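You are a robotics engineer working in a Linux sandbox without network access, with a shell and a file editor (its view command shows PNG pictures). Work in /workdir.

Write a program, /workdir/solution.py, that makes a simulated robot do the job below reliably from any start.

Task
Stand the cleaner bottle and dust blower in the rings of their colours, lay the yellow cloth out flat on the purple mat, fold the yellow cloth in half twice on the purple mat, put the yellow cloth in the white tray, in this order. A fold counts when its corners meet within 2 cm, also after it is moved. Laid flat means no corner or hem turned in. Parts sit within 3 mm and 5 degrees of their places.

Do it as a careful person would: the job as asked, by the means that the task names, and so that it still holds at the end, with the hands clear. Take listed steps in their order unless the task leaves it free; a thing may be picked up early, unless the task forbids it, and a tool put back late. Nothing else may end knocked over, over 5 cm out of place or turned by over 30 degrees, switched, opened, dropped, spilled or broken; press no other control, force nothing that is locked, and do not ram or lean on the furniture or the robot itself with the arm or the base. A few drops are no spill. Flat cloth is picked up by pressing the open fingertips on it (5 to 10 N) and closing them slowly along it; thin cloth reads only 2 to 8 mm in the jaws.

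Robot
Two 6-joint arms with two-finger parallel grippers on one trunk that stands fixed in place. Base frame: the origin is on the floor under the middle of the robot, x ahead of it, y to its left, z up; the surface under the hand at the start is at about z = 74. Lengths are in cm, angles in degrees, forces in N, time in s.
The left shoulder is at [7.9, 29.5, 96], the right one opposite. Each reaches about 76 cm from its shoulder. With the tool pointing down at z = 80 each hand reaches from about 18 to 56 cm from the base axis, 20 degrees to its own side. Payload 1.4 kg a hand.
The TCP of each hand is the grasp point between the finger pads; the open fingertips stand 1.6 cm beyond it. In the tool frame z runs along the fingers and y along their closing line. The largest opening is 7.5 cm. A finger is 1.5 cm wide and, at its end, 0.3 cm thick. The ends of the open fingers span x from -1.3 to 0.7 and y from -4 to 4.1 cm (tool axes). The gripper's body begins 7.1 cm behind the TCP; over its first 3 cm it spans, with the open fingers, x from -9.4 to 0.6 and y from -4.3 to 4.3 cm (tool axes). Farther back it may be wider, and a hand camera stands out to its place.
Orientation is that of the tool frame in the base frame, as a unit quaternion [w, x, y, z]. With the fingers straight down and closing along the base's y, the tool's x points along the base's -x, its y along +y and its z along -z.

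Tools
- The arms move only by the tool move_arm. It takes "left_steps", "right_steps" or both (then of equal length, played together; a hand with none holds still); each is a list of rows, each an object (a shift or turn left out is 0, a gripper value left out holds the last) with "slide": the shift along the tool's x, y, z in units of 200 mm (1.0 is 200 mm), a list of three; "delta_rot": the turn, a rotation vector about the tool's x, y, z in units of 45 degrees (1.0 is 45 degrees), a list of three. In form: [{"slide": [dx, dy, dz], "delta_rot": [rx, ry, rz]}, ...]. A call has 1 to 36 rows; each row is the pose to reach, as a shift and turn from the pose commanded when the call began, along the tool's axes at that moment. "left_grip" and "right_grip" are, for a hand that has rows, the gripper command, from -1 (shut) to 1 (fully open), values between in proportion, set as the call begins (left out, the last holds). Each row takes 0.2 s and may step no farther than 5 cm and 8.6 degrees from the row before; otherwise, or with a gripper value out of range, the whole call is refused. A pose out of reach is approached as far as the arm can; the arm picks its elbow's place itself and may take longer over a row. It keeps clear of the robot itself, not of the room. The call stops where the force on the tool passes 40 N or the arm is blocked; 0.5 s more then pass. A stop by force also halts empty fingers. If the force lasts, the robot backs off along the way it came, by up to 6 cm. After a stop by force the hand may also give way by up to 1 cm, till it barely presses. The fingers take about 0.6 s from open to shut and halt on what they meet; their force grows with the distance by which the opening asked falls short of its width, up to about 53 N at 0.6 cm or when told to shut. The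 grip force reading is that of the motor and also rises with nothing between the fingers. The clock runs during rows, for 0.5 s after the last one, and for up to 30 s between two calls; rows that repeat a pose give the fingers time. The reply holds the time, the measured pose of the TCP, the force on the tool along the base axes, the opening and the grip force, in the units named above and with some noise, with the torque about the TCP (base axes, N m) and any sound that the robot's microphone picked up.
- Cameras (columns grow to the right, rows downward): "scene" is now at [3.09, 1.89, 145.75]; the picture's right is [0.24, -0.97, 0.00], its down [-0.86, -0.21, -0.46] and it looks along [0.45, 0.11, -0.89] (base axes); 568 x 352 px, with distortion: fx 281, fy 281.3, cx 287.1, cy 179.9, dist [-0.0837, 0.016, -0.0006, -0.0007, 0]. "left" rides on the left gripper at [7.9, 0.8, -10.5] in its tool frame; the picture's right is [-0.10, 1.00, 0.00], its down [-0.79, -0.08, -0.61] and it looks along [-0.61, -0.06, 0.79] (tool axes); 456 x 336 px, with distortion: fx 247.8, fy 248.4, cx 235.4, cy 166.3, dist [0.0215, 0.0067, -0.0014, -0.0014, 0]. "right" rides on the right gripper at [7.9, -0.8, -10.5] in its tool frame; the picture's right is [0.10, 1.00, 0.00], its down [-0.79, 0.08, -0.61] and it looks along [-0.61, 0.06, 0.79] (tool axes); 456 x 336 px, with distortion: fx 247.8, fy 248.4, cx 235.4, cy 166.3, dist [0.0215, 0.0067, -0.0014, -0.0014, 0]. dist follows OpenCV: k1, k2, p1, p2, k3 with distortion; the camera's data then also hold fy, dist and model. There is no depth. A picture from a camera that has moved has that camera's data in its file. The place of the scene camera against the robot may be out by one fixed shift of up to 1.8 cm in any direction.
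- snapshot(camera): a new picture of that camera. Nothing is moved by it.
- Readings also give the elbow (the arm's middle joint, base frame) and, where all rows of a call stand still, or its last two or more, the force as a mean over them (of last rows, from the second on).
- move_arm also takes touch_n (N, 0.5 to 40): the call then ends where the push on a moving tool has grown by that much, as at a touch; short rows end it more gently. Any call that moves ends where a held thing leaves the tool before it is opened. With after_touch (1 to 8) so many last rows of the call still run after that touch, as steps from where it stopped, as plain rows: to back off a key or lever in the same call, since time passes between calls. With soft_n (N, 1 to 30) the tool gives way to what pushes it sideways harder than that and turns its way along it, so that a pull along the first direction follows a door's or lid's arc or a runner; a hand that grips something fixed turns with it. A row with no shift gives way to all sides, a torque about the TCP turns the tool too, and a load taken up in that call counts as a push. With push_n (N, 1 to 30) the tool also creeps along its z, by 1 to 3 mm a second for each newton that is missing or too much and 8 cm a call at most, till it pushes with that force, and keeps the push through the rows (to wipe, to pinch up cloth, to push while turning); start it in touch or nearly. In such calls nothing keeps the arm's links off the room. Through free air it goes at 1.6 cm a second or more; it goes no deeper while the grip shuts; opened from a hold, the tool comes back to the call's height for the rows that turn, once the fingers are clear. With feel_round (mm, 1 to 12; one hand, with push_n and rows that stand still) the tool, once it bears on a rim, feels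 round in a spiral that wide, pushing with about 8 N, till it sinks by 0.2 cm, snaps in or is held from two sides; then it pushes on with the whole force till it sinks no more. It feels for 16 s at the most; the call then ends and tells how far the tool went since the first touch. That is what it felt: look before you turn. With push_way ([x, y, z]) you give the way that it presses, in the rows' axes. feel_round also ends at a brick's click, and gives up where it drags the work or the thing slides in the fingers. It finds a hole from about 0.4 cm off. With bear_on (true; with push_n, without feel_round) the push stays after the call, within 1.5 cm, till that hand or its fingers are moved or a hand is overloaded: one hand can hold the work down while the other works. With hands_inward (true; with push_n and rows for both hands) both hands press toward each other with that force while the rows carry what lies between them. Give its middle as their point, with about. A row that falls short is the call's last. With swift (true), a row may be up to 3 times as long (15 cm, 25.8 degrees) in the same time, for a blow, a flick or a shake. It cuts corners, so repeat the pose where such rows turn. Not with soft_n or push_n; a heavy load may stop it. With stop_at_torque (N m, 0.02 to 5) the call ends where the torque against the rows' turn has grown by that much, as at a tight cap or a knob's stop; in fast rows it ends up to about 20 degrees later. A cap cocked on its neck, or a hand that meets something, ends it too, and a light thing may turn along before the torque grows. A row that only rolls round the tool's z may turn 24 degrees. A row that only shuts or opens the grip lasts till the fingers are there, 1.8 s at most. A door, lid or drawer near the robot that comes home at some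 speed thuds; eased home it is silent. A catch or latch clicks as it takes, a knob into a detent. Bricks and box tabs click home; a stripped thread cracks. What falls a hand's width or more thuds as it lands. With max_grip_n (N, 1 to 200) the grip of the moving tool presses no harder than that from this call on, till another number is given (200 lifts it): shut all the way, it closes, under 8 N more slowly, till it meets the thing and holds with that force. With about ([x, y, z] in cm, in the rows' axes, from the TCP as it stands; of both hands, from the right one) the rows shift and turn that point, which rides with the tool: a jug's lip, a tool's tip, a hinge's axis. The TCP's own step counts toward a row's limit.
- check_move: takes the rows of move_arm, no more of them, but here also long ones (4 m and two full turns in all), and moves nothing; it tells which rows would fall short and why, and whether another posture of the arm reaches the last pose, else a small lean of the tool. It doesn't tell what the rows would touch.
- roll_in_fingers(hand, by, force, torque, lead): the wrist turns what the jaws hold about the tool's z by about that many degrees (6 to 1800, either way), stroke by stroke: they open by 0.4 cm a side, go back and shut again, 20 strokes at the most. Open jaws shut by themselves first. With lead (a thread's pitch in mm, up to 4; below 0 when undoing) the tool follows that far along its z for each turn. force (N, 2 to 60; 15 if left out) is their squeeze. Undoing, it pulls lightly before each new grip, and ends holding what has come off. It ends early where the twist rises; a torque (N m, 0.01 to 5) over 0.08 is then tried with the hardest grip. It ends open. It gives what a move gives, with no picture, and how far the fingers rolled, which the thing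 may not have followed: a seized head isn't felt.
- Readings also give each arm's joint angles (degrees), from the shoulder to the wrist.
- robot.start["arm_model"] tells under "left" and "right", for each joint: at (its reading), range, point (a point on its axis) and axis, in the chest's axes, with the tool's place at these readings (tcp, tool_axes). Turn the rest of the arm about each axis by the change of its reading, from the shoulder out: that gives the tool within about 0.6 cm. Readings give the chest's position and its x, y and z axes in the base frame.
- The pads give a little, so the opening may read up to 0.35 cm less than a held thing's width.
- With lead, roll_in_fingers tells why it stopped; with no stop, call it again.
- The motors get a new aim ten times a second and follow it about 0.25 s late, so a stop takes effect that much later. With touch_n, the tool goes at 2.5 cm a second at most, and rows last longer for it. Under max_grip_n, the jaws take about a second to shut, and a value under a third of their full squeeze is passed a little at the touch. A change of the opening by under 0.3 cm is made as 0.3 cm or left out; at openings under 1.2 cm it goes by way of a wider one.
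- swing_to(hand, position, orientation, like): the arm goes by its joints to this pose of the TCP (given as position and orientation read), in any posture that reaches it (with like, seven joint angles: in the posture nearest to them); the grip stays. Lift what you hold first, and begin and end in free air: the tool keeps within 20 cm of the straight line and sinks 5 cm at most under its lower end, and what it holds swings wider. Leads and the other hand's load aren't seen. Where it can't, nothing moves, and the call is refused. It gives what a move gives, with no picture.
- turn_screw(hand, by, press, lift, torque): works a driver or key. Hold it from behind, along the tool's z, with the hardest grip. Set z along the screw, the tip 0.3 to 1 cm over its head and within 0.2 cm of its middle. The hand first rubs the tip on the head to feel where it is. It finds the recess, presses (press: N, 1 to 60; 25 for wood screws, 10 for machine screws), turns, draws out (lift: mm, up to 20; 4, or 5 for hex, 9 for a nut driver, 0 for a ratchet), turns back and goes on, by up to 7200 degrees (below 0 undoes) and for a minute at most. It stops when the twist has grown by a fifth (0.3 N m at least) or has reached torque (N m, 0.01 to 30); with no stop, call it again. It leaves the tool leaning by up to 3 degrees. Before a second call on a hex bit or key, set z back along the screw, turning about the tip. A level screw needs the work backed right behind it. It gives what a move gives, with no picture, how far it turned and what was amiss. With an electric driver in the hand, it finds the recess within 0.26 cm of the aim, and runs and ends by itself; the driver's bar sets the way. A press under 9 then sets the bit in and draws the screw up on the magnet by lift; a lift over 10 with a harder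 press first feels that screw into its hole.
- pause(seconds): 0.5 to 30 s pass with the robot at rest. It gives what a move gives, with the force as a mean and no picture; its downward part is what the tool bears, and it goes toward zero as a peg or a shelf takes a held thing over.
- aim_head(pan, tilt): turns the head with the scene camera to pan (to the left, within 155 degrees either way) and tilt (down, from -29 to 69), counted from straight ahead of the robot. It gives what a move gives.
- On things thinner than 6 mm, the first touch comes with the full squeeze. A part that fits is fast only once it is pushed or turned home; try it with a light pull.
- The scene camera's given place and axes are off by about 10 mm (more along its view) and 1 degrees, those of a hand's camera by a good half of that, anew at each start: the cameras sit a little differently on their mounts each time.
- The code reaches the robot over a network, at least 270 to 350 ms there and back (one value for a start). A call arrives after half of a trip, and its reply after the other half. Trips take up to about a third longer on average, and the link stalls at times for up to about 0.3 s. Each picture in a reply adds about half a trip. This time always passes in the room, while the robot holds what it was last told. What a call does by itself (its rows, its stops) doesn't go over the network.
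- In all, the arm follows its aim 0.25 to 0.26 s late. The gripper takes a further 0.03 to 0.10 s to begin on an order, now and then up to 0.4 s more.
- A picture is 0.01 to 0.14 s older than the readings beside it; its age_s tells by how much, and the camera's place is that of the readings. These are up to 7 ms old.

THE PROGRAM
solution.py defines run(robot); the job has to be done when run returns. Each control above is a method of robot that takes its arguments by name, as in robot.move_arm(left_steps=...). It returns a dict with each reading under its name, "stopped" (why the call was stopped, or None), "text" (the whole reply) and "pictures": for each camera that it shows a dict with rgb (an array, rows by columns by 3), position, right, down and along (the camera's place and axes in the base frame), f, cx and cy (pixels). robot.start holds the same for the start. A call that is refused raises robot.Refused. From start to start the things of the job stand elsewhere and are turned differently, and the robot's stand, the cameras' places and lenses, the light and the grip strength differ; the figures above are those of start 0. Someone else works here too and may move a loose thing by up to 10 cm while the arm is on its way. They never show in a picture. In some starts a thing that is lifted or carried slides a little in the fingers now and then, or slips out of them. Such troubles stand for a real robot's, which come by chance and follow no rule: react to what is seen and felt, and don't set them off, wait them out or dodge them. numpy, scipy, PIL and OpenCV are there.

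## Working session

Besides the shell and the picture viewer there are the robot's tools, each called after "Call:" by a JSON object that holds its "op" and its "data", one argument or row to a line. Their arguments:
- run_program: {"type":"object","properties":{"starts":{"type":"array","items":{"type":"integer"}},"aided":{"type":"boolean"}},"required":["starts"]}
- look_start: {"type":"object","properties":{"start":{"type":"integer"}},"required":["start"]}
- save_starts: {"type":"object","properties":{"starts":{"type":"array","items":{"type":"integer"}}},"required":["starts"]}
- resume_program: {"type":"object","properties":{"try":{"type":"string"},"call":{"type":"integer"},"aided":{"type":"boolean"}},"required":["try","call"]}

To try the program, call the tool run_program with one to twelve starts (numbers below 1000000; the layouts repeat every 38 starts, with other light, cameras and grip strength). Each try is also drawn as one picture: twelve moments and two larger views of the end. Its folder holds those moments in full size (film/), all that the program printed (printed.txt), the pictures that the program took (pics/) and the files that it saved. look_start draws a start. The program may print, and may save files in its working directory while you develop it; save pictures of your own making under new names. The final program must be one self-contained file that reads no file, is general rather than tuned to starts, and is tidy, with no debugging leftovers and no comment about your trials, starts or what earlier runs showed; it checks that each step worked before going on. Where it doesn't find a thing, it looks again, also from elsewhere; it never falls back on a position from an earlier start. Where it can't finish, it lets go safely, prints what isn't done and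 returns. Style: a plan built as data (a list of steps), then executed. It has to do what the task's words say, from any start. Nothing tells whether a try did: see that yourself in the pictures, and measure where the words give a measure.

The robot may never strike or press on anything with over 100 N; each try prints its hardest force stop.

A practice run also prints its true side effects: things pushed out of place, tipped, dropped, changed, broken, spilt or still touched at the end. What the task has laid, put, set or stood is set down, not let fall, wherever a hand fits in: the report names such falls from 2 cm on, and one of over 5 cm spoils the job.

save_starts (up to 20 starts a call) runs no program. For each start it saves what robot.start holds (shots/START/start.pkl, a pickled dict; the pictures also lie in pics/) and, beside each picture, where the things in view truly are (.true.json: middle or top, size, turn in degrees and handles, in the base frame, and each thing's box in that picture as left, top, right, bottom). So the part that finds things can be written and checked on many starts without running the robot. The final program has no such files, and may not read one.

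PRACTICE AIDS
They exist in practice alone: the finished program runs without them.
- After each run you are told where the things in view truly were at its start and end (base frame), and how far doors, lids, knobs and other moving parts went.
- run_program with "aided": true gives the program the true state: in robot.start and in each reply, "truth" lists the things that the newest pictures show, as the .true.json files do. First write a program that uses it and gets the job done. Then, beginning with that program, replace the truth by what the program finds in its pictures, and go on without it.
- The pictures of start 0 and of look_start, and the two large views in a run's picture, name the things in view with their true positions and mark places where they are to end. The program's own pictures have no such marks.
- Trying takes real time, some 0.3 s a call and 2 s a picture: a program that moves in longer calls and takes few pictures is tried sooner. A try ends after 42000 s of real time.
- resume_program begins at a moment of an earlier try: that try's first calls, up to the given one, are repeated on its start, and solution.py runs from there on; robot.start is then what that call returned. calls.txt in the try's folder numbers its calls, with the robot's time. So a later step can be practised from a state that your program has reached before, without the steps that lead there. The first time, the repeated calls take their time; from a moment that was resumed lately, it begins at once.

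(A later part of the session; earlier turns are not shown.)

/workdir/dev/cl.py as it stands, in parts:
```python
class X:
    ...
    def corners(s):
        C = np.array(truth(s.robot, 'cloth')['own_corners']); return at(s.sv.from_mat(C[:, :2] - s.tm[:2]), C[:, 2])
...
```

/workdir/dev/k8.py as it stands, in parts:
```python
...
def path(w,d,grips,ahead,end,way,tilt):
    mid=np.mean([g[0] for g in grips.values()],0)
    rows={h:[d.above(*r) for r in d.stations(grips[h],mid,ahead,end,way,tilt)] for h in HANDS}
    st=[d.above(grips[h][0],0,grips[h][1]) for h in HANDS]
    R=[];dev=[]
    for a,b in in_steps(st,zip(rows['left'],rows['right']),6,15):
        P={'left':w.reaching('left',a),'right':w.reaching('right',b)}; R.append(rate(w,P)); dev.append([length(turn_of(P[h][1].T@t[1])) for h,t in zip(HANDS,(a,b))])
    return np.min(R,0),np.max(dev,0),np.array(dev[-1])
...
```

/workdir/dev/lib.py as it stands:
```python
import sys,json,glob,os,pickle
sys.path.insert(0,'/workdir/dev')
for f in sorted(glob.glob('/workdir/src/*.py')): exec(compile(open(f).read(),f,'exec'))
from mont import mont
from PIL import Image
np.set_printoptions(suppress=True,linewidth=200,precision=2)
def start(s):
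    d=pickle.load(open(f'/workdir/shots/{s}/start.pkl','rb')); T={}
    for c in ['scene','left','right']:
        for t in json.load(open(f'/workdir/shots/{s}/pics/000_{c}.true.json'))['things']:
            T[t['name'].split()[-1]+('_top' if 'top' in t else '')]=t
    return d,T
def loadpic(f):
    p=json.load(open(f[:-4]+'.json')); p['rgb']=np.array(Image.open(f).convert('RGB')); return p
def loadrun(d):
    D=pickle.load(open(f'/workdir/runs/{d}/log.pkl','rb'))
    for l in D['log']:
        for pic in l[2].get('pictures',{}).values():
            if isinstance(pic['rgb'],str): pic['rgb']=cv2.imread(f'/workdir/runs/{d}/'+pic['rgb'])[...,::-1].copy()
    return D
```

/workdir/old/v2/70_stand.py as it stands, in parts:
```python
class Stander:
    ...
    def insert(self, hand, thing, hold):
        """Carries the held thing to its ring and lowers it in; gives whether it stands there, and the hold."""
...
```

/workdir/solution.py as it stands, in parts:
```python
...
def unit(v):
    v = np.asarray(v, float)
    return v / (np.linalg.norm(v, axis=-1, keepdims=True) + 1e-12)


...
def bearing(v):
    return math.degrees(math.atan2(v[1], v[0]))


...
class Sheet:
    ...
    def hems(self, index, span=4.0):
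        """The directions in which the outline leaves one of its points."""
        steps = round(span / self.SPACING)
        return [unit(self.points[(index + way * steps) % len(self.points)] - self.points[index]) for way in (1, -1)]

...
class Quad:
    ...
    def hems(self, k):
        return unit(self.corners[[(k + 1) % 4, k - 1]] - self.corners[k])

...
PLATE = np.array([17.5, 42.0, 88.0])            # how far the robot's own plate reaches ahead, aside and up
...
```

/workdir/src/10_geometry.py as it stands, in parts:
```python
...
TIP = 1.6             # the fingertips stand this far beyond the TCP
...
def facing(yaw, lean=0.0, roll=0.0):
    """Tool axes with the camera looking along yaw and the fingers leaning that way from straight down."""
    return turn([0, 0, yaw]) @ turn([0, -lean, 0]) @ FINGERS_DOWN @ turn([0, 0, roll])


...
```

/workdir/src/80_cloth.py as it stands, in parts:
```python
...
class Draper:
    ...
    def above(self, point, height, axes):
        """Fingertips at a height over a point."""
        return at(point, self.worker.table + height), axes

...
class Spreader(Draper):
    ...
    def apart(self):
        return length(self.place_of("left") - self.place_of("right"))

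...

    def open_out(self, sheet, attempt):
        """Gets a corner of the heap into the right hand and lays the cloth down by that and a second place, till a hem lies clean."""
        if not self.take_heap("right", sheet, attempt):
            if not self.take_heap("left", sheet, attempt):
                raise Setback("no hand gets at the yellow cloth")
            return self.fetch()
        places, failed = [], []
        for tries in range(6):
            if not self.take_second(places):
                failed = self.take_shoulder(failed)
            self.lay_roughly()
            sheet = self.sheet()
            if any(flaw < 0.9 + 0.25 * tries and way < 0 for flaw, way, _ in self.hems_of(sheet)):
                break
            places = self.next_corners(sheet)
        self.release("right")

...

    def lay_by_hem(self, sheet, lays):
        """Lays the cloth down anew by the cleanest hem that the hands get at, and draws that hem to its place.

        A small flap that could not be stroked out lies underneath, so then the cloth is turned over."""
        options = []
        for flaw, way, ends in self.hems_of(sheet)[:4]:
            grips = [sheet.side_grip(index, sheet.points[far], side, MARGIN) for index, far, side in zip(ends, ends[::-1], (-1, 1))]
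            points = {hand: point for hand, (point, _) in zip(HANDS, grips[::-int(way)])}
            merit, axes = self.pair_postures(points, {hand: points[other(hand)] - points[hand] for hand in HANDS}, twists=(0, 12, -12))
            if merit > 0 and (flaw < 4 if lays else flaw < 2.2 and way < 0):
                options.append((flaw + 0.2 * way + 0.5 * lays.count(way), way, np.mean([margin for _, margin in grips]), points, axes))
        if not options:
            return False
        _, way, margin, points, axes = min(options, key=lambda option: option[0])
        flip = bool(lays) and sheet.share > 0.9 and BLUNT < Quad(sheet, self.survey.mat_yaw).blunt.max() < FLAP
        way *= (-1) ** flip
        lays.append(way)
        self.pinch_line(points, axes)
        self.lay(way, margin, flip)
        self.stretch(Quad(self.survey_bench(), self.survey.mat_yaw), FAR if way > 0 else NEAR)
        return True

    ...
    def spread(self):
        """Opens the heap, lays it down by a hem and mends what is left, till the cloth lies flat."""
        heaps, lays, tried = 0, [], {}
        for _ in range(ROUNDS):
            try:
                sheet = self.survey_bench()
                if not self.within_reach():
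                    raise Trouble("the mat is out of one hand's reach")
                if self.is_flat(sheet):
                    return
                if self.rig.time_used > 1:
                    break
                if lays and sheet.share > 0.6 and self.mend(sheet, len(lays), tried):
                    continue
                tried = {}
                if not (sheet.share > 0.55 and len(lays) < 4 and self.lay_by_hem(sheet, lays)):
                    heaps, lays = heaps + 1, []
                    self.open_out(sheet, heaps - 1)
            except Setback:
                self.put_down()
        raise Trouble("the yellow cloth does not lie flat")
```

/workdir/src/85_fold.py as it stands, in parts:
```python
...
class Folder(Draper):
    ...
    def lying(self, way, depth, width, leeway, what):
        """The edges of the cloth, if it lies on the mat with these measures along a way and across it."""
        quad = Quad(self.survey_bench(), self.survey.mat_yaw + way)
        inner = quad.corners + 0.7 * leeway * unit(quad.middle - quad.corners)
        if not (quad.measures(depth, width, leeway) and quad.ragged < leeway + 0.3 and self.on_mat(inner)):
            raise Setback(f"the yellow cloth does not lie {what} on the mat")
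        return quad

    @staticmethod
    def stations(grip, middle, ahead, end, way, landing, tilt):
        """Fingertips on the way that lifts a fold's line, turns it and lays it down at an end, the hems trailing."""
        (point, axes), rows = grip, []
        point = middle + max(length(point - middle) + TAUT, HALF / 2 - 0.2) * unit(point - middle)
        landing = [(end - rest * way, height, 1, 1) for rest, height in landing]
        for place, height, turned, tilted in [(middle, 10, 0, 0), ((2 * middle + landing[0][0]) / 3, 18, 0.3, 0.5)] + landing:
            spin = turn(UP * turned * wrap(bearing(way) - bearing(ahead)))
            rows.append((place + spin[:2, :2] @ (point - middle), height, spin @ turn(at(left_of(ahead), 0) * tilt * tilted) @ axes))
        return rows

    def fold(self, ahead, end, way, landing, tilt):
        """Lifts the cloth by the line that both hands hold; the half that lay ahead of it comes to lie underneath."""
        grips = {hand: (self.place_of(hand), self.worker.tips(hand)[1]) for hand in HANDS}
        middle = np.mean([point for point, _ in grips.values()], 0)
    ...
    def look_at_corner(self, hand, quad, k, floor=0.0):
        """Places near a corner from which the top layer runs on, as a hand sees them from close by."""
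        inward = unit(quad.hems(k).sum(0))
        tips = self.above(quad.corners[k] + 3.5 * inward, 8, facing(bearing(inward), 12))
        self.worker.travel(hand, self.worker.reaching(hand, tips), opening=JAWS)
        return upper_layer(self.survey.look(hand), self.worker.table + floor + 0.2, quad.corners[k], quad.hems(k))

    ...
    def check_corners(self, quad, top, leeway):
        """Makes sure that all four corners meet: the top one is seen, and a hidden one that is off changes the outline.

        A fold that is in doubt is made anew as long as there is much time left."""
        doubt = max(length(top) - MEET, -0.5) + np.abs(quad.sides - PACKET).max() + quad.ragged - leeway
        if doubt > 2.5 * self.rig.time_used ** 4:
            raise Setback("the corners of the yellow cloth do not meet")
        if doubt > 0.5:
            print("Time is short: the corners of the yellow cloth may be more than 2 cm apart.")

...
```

```bash
cd /workdir && cat src/*.py > /tmp/sol21.py && cat > /tmp/pl.py <<'E'
import sys, pickle, numpy as np, cv2
sys.path.insert(0,'/tmp')
from sol21 import *
np.set_printoptions(suppress=True, precision=2)
L=pickle.load(open('runs/156_start1024/log.pkl','rb'))['log']
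ims=[]
for n in (292,1001,1744,2126):
    r=L[n-1][2]; p=r['pictures']['left']
    im=cv2.imread('runs/156_start1024/'+p['rgb']); ims.append(im)
    pos,R=np.array(p['position']),np.c_[p['right'],p['down'],p['along']]
    print(n,'cam',pos,'tcp',r['left_position'],'along',np.array(p['along']))
    for x,z,c in ((17.5,88,(0,0,255)),(16.5,88,(0,255,0)),(17.5,86,(255,0,0))):
        P=np.array([[x,y,z] for y in np.arange(-10,40,0.5)]); q=(P-pos)@R; q=q[q[:,2]>0.5]
        for u in q[:,:2]/q[:,2:]*p['f']+[p['cx'],p['cy']]:
            if abs(u).max()<2000: cv2.circle(im,tuple(int(v) for v in u),2,c,-1)
cv2.imwrite('/tmp/plate.png',np.vstack([np.hstack(ims[:2]),np.hstack(ims[2:])]))
for lean,depth in ((12,3.5),(8,4),(4,4.5),(0,5)):
    A=facing(0,lean); tips=np.array([depth,0,8]); print(lean,depth,tips-TIP*A[:,2]+A@[7.9,0.8,-10.5], A@[-0.61,-0.06,0.79])
E
python /tmp/pl.py
```

```text
Traceback (most recent call last):
  File "/tmp/pl.py", line 11, in <module>
    print(n,'cam',pos,'tcp',r['left_position'],'along',np.array(p['along']))
                            ~^^^^^^^^^^^^^^^^^
KeyError: 'left_position'
```

View /tmp/plate.png

```text
The path /tmp/plate.png does not exist. Please provide a valid path.
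```

```bash
cd /workdir && sed -i "s/'tcp',r\['left_position'\],//" /tmp/pl.py && python /tmp/pl.py
```

```text
292 cam [12.98  9.01 92.49] along [ 0.71  0.11 -0.69]
1001 cam [13.4   6.7  92.45] along [ 0.71  0.14 -0.69]
1744 cam [13.17  7.75 92.49] along [ 0.72  0.13 -0.69]
2126 cam [12.64  9.9  92.44] along [ 0.71  0.09 -0.69]
12 3.5 [-6.74  0.8  18.19] [ 0.76 -0.06 -0.65]
8 4 [-5.51  0.8  18.88] [ 0.71 -0.06 -0.7 ]
4 4.5 [-4.22  0.8  19.52] [ 0.66 -0.06 -0.75]
0 5 [-2.9  0.8 20.1] [ 0.61 -0.06 -0.79]
```

View /tmp/plate.png

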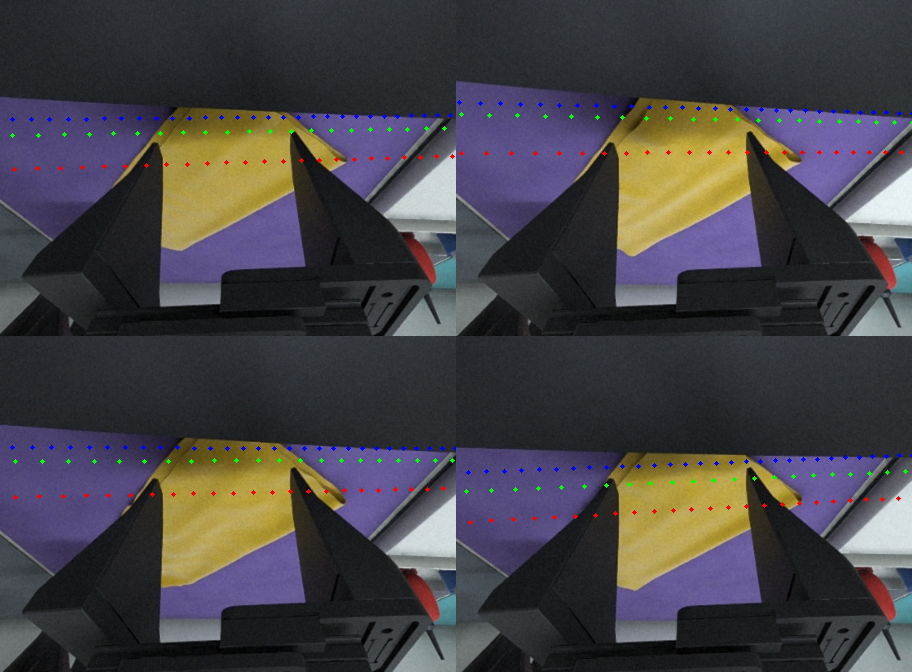

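```bash
cd /workdir && python - <<'E'
def sub(f,a,b):
    s=open(f).read(); assert s.count(a)==1,(f,a); open(f,'w').write(s.replace(a,b))
f='src/85_fold.py'
sub(f,'''        """Places near a corner from which the top layer runs on, as a hand sees them from close by."""
        inward = unit(quad.hems(k).sum(0))
        tips = self.above(quad.corners[k] + 3.5 * inward, 8, facing(bearing(inward), 12))
''','''        """Places near a corner from which the top layer runs on, as a hand sees them from close by, past the robot's plate."""
        inward = unit(quad.hems(k).sum(0))
        hidden = np.clip(PLATE[0] + 0.5 - (quad.corners[k] - 4.8 * inward)[0], 0, 3)
        tips = self.above(quad.corners[k] + (3.5 + hidden / 2) * inward, 8, facing(bearing(inward), 12 - 4 * hidden))
''')
sub(f,"if doubt > 2.5 * self.rig.time_used ** 4:","if doubt > 1.3 * self.rig.time_used + 1.2 * self.rig.time_used ** 6:")
sub(f,'print("Time is short: the corners of the yellow cloth may be more than 2 cm apart.")','print("In doubt: the corners of the yellow cloth may be more than 2 cm apart.")')
f='src/80_cloth.py'
sub(f,'''    def open_out(self, sheet, attempt):
''','''    @staticmethod
    def grace(attempt):
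        """How much more of a flaw a hem may have, once the cloth has been hung up that often in vain."""
        return np.clip(0.45 * (attempt - 1), 0, 1.8)

    def open_out(self, sheet, attempt):
''')
sub(f,"flaw < 0.9 + 0.25 * tries and way < 0","flaw < 0.9 + 0.25 * tries + self.grace(attempt) and way < 0")
sub(f,"def lay_by_hem(self, sheet, lays):","def lay_by_hem(self, sheet, lays, attempt):")
sub(f,"else flaw < 2.2 and way < 0)","else flaw < 2.2 + self.grace(attempt) and way < 0)")
sub(f,"self.lay_by_hem(sheet, lays))","self.lay_by_hem(sheet, lays, heaps - 1))")
E
cat src/*.py > solution.py && python -m py_compile solution.py && (python -m pyflakes solution.py 2>&1 | head); diff <(cat old/v21/*.py) solution.py; grep -n "open(\|pickle\|imwrite\|truth\|dbg\|print(" solution.py; head -30 solution.py; grep -n "lay_by_hem" dev/mock.py dev/x.py dev/y.py dev/hooks.py
```

```text
python3.13: No module named pyflakes
1752a1753,1757
>     @staticmethod
>     def grace(attempt):
>         """How much more of a flaw a hem may have, once the cloth has been hung up that often in vain."""
>         return np.clip(0.45 * (attempt - 1), 0, 1.8)
> 
1765c1770
<             if any(flaw < 0.9 + 0.25 * tries and way < 0 for flaw, way, _ in self.hems_of(sheet)):
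---
>             if any(flaw < 0.9 + 0.25 * tries + self.grace(attempt) and way < 0 for flaw, way, _ in self.hems_of(sheet)):
1797c1802
<     def lay_by_hem(self, sheet, lays):
---
>     def lay_by_hem(self, sheet, lays, attempt):
1806c1811
<             if merit > 0 and (flaw < 4 if lays else flaw < 2.2 and way < 0):
---
>             if merit > 0 and (flaw < 4 if lays else flaw < 2.2 + self.grace(attempt) and way < 0):
1921c1926
<                 if not (sheet.share > 0.55 and len(lays) < 4 and self.lay_by_hem(sheet, lays)):
---
>                 if not (sheet.share > 0.55 and len(lays) < 4 and self.lay_by_hem(sheet, lays, heaps - 1)):
1989c1994
<         """Places near a corner from which the top layer runs on, as a hand sees them from close by."""
---
>         """Places near a corner from which the top layer runs on, as a hand sees them from close by, past the robot's plate."""
1991c1996,1997
<         tips = self.above(quad.corners[k] + 3.5 * inward, 8, facing(bearing(inward), 12))
---
>         hidden = np.clip(PLATE[0] + 0.5 - (quad.corners[k] - 4.8 * inward)[0], 0, 3)
>         tips = self.above(quad.corners[k] + (3.5 + hidden / 2) * inward, 8, facing(bearing(inward), 12 - 4 * hidden))
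2118c2124
<         if doubt > 2.5 * self.rig.time_used ** 4:
---
>         if doubt > 1.3 * self.rig.time_used + 1.2 * self.rig.time_used ** 6:
2121c2127
<             print("Time is short: the corners of the yellow cloth may be more than 2 cm apart.")
---
>             print("In doubt: the corners of the yellow cloth may be more than 2 cm apart.")
2127:            print("In doubt: the corners of the yellow cloth may be more than 2 cm apart.")
2204:                print(f"Stopped: {failure}. Not done: {'; '.join(step.words for step in plan[done:])}.")
2207:            print(f"Once more, since {failure}: {plan[done].words}.")
import collections
import itertools
import math
import time

import cv2
import numpy as np
from scipy.spatial.transform import Rotation

HANDS = ("left", "right")
SIGN = {"left": 1, "right": -1}
UP = np.array([0.0, 0.0, 1.0])
FINGERS_DOWN = np.diag([-1.0, 1.0, -1.0])
TIP = 1.6             # the fingertips stand this far beyond the TCP
JAWS = 7.5            # largest opening

# Hue and its leeway, range of saturation, range of brightness.
COLOURS = {"purple": (266, 30, (0.2, 1), (0.1, 1)), "yellow": (48, 17, (0.28, 1), (0.06, 1)),
           "red": (2, 20, (0.4, 1), (0.08, 1)), "blue": (214, 21, (0.33, 1), (0.1, 1)),
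           "pale": (0, 180, (0, 0.27), (0.25, 1)), "black": (0, 180, (0, 1), (0, 0.27))}


class Trouble(Exception):
    """A step cannot be finished."""


class Setback(Exception):
    """One attempt at a step has failed."""


dev/mock.py:83:                step('lay %d %d'%(rot,way),lambda:d.lay_by_hem(d.survey_bench(),[-way]*3) or print('   no hem'))
```

```bash
cd /workdir && (time timeout 150 python dev/mock.py SFT 1 27) 2>&1 | tail -25
```

```text
start 1 mat [49.6 -1.4] tray [-14.   38.3]
   reach True [41, 41]
   open_out ok 113s
Traceback (most recent call last):
  File "/workdir/dev/mock.py", line 102, in <module>
    for n in sys.argv[2:]: run_all(int(n))
                           ~~~~~~~^^^^^^^^
  File "/workdir/dev/mock.py", line 83, in run_all
    step('lay %d %d'%(rot,way),lambda:d.lay_by_hem(d.survey_bench(),[-way]*3) or print('   no hem'))
    ~~~~^^^^^^^^^^^^^^^^^^^^^^^^^^^^^^^^^^^^^^^^^^^^^^^^^^^^^^^^^^^^^^^^^^^^^^^^^^^^^^^^^^^^^^^^^^^^
  File "/workdir/dev/mock.py", line 62, in step
    try: t=r.t; fn(); print('  ',name,'ok %.0fs'%(r.t-t))
                ~~^^
  File "/workdir/dev/mock.py", line 83, in <lambda>
    step('lay %d %d'%(rot,way),lambda:d.lay_by_hem(d.survey_bench(),[-way]*3) or print('   no hem'))
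                                      ~~~~~~~~~~~~^^^^^^^^^^^^^^^^^^^^^^^^^^^
TypeError: Spreader.lay_by_hem() missing 1 required positional argument: 'attempt'

real	0m1.201s
user	0m1.370s
sys	0m0.040s
```

```bash
cd /workdir && grep -n "#" solution.py | cut -c1-170; grep -n -i "trial\|layout\|start [0-9]\|earlier run\|practice" solution.py
```

```text
14:TIP = 1.6             # the fingertips stand this far beyond the TCP
15:JAWS = 7.5            # largest opening
17:# Hue and its leeway, range of saturation, range of brightness.
31:# ---------------------------------------------------------------- geometry
248:# ---------------------------------------------------------------- the robot
250:# Balls (x, y, z, radius in the tool's frame) that cover a finger, from its inner face on, and the rest of the hand.
254:PATIENCE = (12000, 35000)       # the seconds, by the robot's clock and by the real one, after which nothing is begun anew
393:# ---------------------------------------------------------------- calibration against the mat
395:MAT = np.array([69.2, 49.2])                    # depth and width
396:TIP_SEEN = np.array([0.62, 3.95, 1.32])        # the corner of an open finger that its camera sees as its end
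569:# ---------------------------------------------------------------- the bottle, the blower and the tray
571:FIT_STAGES = [(8, 5), (6, 3), (4, 2), (3, 1.2), (2, 0.8), (2, 0.6)]     # pixels: how far an edge is sought, and may miss
744:HELD_AHEAD = {BOTTLE: BOTTLE, BLOWER: blower_shape(0.92)}       # as they look between the fingers, and from beside a finger
747:TRAY = np.array([33.0, 25.6])                   # outer depth and width
748:TRAY_FLOOR, TRAY_RIM = 0.4, 2.8                 # over the table
750:CLOTH_SPOT = (-3.8, 0.0)                        # the middle of the large compartment
751:COMPARTMENT = 24.6                              # its depth and width
777:# ---------------------------------------------------------------- the cloth in a picture
781:INSET = 2.1             # from a hem to the middle of a pinch whose ridge crosses it
900:        # Anticlockwise from the near right corner; the sides are the right, far, left and near one.
949:# ---------------------------------------------------------------- the job
951:# Poses for the survey: distance from the arm's base, bearing from the mat's middle, height, turn, lean.
955:PLATE = np.array([17.5, 42.0, 88.0])            # how far the robot's own plate reaches ahead, aside and up
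956:# How far a way rises over its higher end and swerves to its left; None leaves that to the joints.
958:ARMS_APART = 3.5                                # the robot keeps its arms this far from each other
973:        self.poses = {}         # where the bottle and the blower were last seen
974:        self.tray = None        # its middle and turn
1438:# ---------------------------------------------------------------- handling the cloth
1440:PINCH = 4.0             # the opening from which the cloth is pinched up
1441:TIP_DEPTH = 3.5         # from a corner to the middle of a pinch that has both fingers on the cloth
1442:GATHER = 4.7            # the opening from which a line across the cloth is pinched up
1443:CLOSING = (3.7, 2.9, 2.0, 1.2, 0.6, 0)      # the openings by which the fingers close on that line
1444:FIRM = 9                # the push that keeps both fingertips from slipping on the cloth
1445:ROUNDS = 70             # how often the cloth is laid down anew or mended at most, till it lies flat
1447:NEAR, FAR, LEFT, RIGHT = [3, 0], [2, 1], [2, 3], [0, 1]     # the corners that the left and the right hand take for a hem
1448:BLUNT = 1.3             # how far the outline may stay from a corner of a flat cloth
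1449:FLAP = 2.7              # a corner that is turned in by less than this does not fall out by its weight
1450:MARGIN = 8.0            # from a hem to the line by which the cloth is laid down
1451:EMPTY = 0.12            # the opening under which the jaws hold nothing
1934:HALF = 17.7                 # the width of a folded half
1935:BARE = 0.8                  # how far the lower hem is to stand out, so that a pinch takes both layers
1936:ASIDE = 12.7                # how far from its middle the hands press on the upper half to slide it
1937:LAG = {"left": 0.6, "right": 0.05}      # how far it stays behind them, as the left arm gives more that way
1938:FIRST_WAY = 50              # the first fold is laid askew, so that both arms get at the line of the second
1939:SECOND_WAY = 165            # the way in which the second fold is laid
1940:# How the line of each fold comes down: how far it is from its end, and how high.
1943:SECOND_TILT = 45            # the fingers point along the trailing cloth, so that its layers bend alike
1944:TAUT = 0.8                  # how far each hand is sent outward along a fold's line at least
1945:SCOOP = 2.8                 # the opening that takes all layers between the fingers
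1946:OFF_MIDDLE = 1.2            # how far toward the hems they are taken
1947:PACKET = 17.9               # the side of the cloth when it is folded twice and all its layers are flush
1948:MEET = 2.0                  # how far apart the corners of the folded cloth may be
2175:# ---------------------------------------------------------------- the plan
2177:# What is to be done and how, how the hands are emptied if that fails, and how many steps to go back then.
```

```bash
cd /workdir && sed -i 's/\[-way\]\*3) or/[-way]*3,0) or/' dev/mock.py && (time timeout 150 python dev/mock.py SFT 1 27 36) 2>&1 | tail -75; python - <<'E'
import pickle, numpy as np
for s in (1016,1017,1020,1021,1023,1024,1026):
    L=pickle.load(open(f'runs/156_start{s}/log.pkl','rb'))['log']; d=np.cumsum([l[3] for l in L]); print(s,len(L),'total %.0f'%d[-1],'at 100: %.0f'%d[99],'at 290: %.0f'%d[289])
E
```

```text
     rise<slide_upper<match_hems<fold_once<step {'left free': '-0.7@0/3'}
   side 0.0
     bear_down<slide_upper<match_hems<fold_once<step {'left free': '-0.9@2/4'}
     rise<slide_upper<match_hems<fold_once<step {'left free': '-0.9@0/3'}
   side 0.0
   fold1 ok 160s
   fold2 ok 78s
     draw_into_tray<step {'left free': '-0.5@19/36'}
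     grip<draw_into_tray<step {'left free': '-0.8@0/1'}
     draw_into_tray<step {'left free': '-0.8@0/6'}
   tray ok 47s
   fetch ok 33s
start 27 mat [54.6 -6.4] tray [-14.   38.3]
   reach True [43, 40]
   open_out ok 114s
     carry_pair<lay<g<lay_by_hem<<lambda><step {'left free': '-0.4@8/11'}
     grip<lay<g<lay_by_hem<<lambda><step {'left free': '-0.4@0/1'}
     lay<g<lay_by_hem<<lambda><step {'left free': '-1.1@1/2'}
     rise<lay<g<lay_by_hem<<lambda><step {'left free': '-0.1@0/4'}
   lay 0 -1 ok 77s
     hover<pinch_line<lay_by_hem<<lambda><step {'left free': '-0.8@20/23'}
     carry_pair<lay<g<lay_by_hem<<lambda><step {'left free': '-0.1@0/26'}
   lay 0 1 ok 78s
     carry_pair<lay<g<lay_by_hem<<lambda><step {'left free': '-0.4@8/11'}
     grip<lay<g<lay_by_hem<<lambda><step {'left free': '-0.4@0/1'}
     lay<g<lay_by_hem<<lambda><step {'left free': '-1.1@1/2'}
     rise<lay<g<lay_by_hem<<lambda><step {'left free': '-0.1@0/4'}
   lay -25 -1 ok 79s
     carry_pair<lay<g<lay_by_hem<<lambda><step {'left free': '-0.4@8/11'}
     grip<lay<g<lay_by_hem<<lambda><step {'left free': '-0.4@0/1'}
     lay<g<lay_by_hem<<lambda><step {'left free': '-1.1@1/2'}
     rise<lay<g<lay_by_hem<<lambda><step {'left free': '-0.1@0/4'}
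   lay -25 1 ok 78s
   flat True
     bear_down<slide_upper<match_hems<fold_once<step {'left free': '-0.8@2/4'}
     rise<slide_upper<match_hems<fold_once<step {'left free': '-0.8@0/3'}
   side 0.0
     bear_down<slide<slide_upper<match_hems<fold_once<step {'left free': '-0.1@1/3'}
     bear_down<slide<slide_upper<match_hems<fold_once<step {'left free': '-0.1@0/1'}
     bear_down<slide_upper<match_hems<fold_once<step {'left free': '-1.0@2/4'}
     rise<slide_upper<match_hems<fold_once<step {'left free': '-1.0@0/3'}
   side 0.0
   fold1 ok 161s
   fold2 ok 78s
     grip<draw_into_tray<step {'left free': '-0.8@0/1'}
     draw_into_tray<step {'left free': '-0.8@0/6'}
   tray ok 48s
   fetch ok 78s
start 36 mat [49.6  3.6] tray [-14.   38.3]
   reach True [41, 41]
   open_out ok 113s
   lay 0 -1 ok 77s
   lay 0 1 ok 77s
   lay -25 -1 ok 78s
   lay -25 1 ok 77s
   flat True
     bear_down<slide_upper<match_hems<fold_once<step {'left free': '-0.8@2/4'}
     rise<slide_upper<match_hems<fold_once<step {'left free': '-0.8@0/3'}
   side 0.0
     bear_down<slide<slide_upper<match_hems<fold_once<step {'left free': '-0.0@1/3'}
     bear_down<slide<slide_upper<match_hems<fold_once<step {'left free': '-0.0@0/1'}
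     bear_down<slide_upper<match_hems<fold_once<step {'left free': '-1.0@2/4'}
     rise<slide_upper<match_hems<fold_once<step {'left free': '-1.0@0/3'}
   side 0.0
   fold1 ok 159s
   fold2 ok 78s
     draw_into_tray<step {'left free': '-0.5@20/36'}
     grip<draw_into_tray<step {'left free': '-0.8@0/1'}
     draw_into_tray<step {'left free': '-0.8@0/6'}
   tray ok 48s
   fetch ok 33s

real	0m22.673s
user	0m22.527s
sys	0m0.281s
1016 875 total 6531 at 100: 352 at 290: 2111
1017 1241 total 8950 at 100: 174 at 290: 1996
1020 2185 total 16490 at 100: 183 at 290: 2363
1021 427 total 3359 at 100: 148 at 290: 2292
1023 1957 total 13382 at 100: 151 at 290: 2205
1024 2463 total 16460 at 100: 146 at 290: 1769
1026 1701 total 13085 at 100: 146 at 290: 1848
```

Call:
{"op": "run_program", "data": {
  "starts": [52]
}}

```text
start 52: the program ran to its end; ended at 1095 s after 711 calls; force stops 0; side effects: none; picture: runs/157_start52/film.png
truly, at the start (base frame, cm): blue screen cleaner bottle middle [52.4, -32.3, 81.2], turned 106.0 degrees; red dust blower middle [35.1, -43.9, 80.4], turned 132.0 degrees; yellow cloth middle [13.0, -64.9, 75.8], its own corners [[13.2, -58.9, 74.1], [4.0, -61.0, 74.1], [17.5, -72.0, 74.1], [19.7, -61.0, 74.1]], 27% lying open; purple mat top [44.7, -39.6, 74.0], turned -135.0 degrees; white tray top [59.1, 0.1, 74.4], turned -135.0 degrees; white tray middle [61.9, -2.6, 75.8], turned -135.0 degrees
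truly, at the end (base frame, cm): blue screen cleaner bottle middle [63.7, -32.7, 81.2], turned 114.0 degrees; red dust blower middle [35.1, -43.9, 80.4], turned 132.0 degrees; yellow cloth middle [13.0, -64.9, 75.8], its own corners [[13.2, -58.9, 74.1], [4.0, -61.0, 74.1], [17.5, -72.0, 74.1], [19.7, -61.0, 74.1]], 27% lying open; purple mat top [44.7, -39.6, 74.0], turned -135.0 degrees; white tray top [59.1, 0.1, 74.4], turned -135.0 degrees
Stopped: the cleaner bottle does not stand in its ring. Not done: stand the cleaner bottle in the blue ring; stand the dust blower in the red ring; lay the yellow cloth flat on the mat; fold the yellow cloth in half; fold the yellow cloth in half again; put the yellow cloth in the tray.
```

View /workdir/runs/157_start52/film.png

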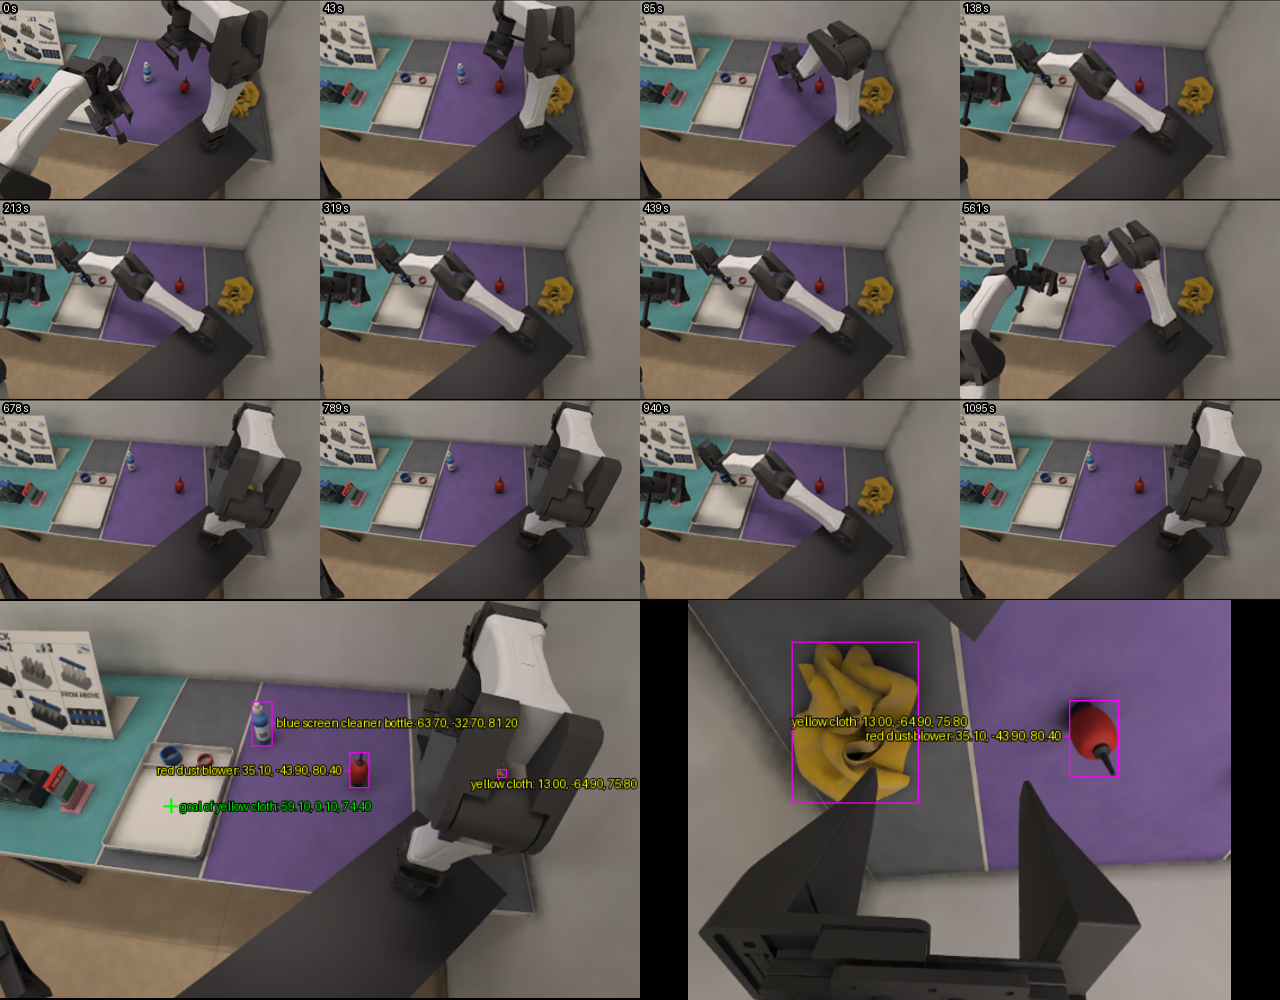

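```bash
cd /workdir && cmp solution.py runs/157_start52/solution.py && echo same; cat runs/157_start52/printed.txt; for s in runs/156_*; do echo "== $s"; tail -1 $s/printed.txt | cut -c1-200; done
```

```text
same
Stopped: the cleaner bottle does not stand in its ring. Not done: stand the cleaner bottle in the blue ring; stand the dust blower in the red ring; lay the yellow cloth flat on the mat; fold the yellow cloth in half; fold the yellow cloth in half again; put the yellow cloth in the tray.
== runs/156_start1016
Once more, since the corners of the yellow cloth do not meet: lay the yellow cloth flat on the mat.
== runs/156_start1017
Once more, since the corners of the yellow cloth do not meet: lay the yellow cloth flat on the mat.
== runs/156_start1018
Stopped: the yellow cloth does not lie flat. Not done: lay the yellow cloth flat on the mat; fold the yellow cloth in half; fold the yellow cloth in half again; put the yellow cloth in the tray.
== runs/156_start1019
Stopped: the yellow cloth does not lie flat. Not done: lay the yellow cloth flat on the mat; fold the yellow cloth in half; fold the yellow cloth in half again; put the yellow cloth in the tray.
== runs/156_start1020
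Once more, since the corners of the yellow cloth do not meet: lay the yellow cloth flat on the mat.
== runs/156_start1021
== runs/156_start1022
Stopped: the yellow cloth does not lie flat. Not done: lay the yellow cloth flat on the mat; fold the yellow cloth in half; fold the yellow cloth in half again; put the yellow cloth in the tray.
== runs/156_start1023
Once more, since the corners of the yellow cloth do not meet: lay the yellow cloth flat on the mat.
== runs/156_start1024
Stopped: the yellow cloth does not lie flat. Not done: lay the yellow cloth flat on the mat; fold the yellow cloth in half; fold the yellow cloth in half again; put the yellow cloth in the tray.
== runs/156_start1025
Time is short: the corners of the yellow cloth may be more than 2 cm apart.
== runs/156_start1026
Time is short: the corners of the yellow cloth may be more than 2 cm apart.
== runs/156_start1027
Stopped: the yellow cloth does not lie flat. Not done: lay the yellow cloth flat on the mat; fold the yellow cloth in half; fold the yellow cloth in half again; put the yellow cloth in the tray.
```

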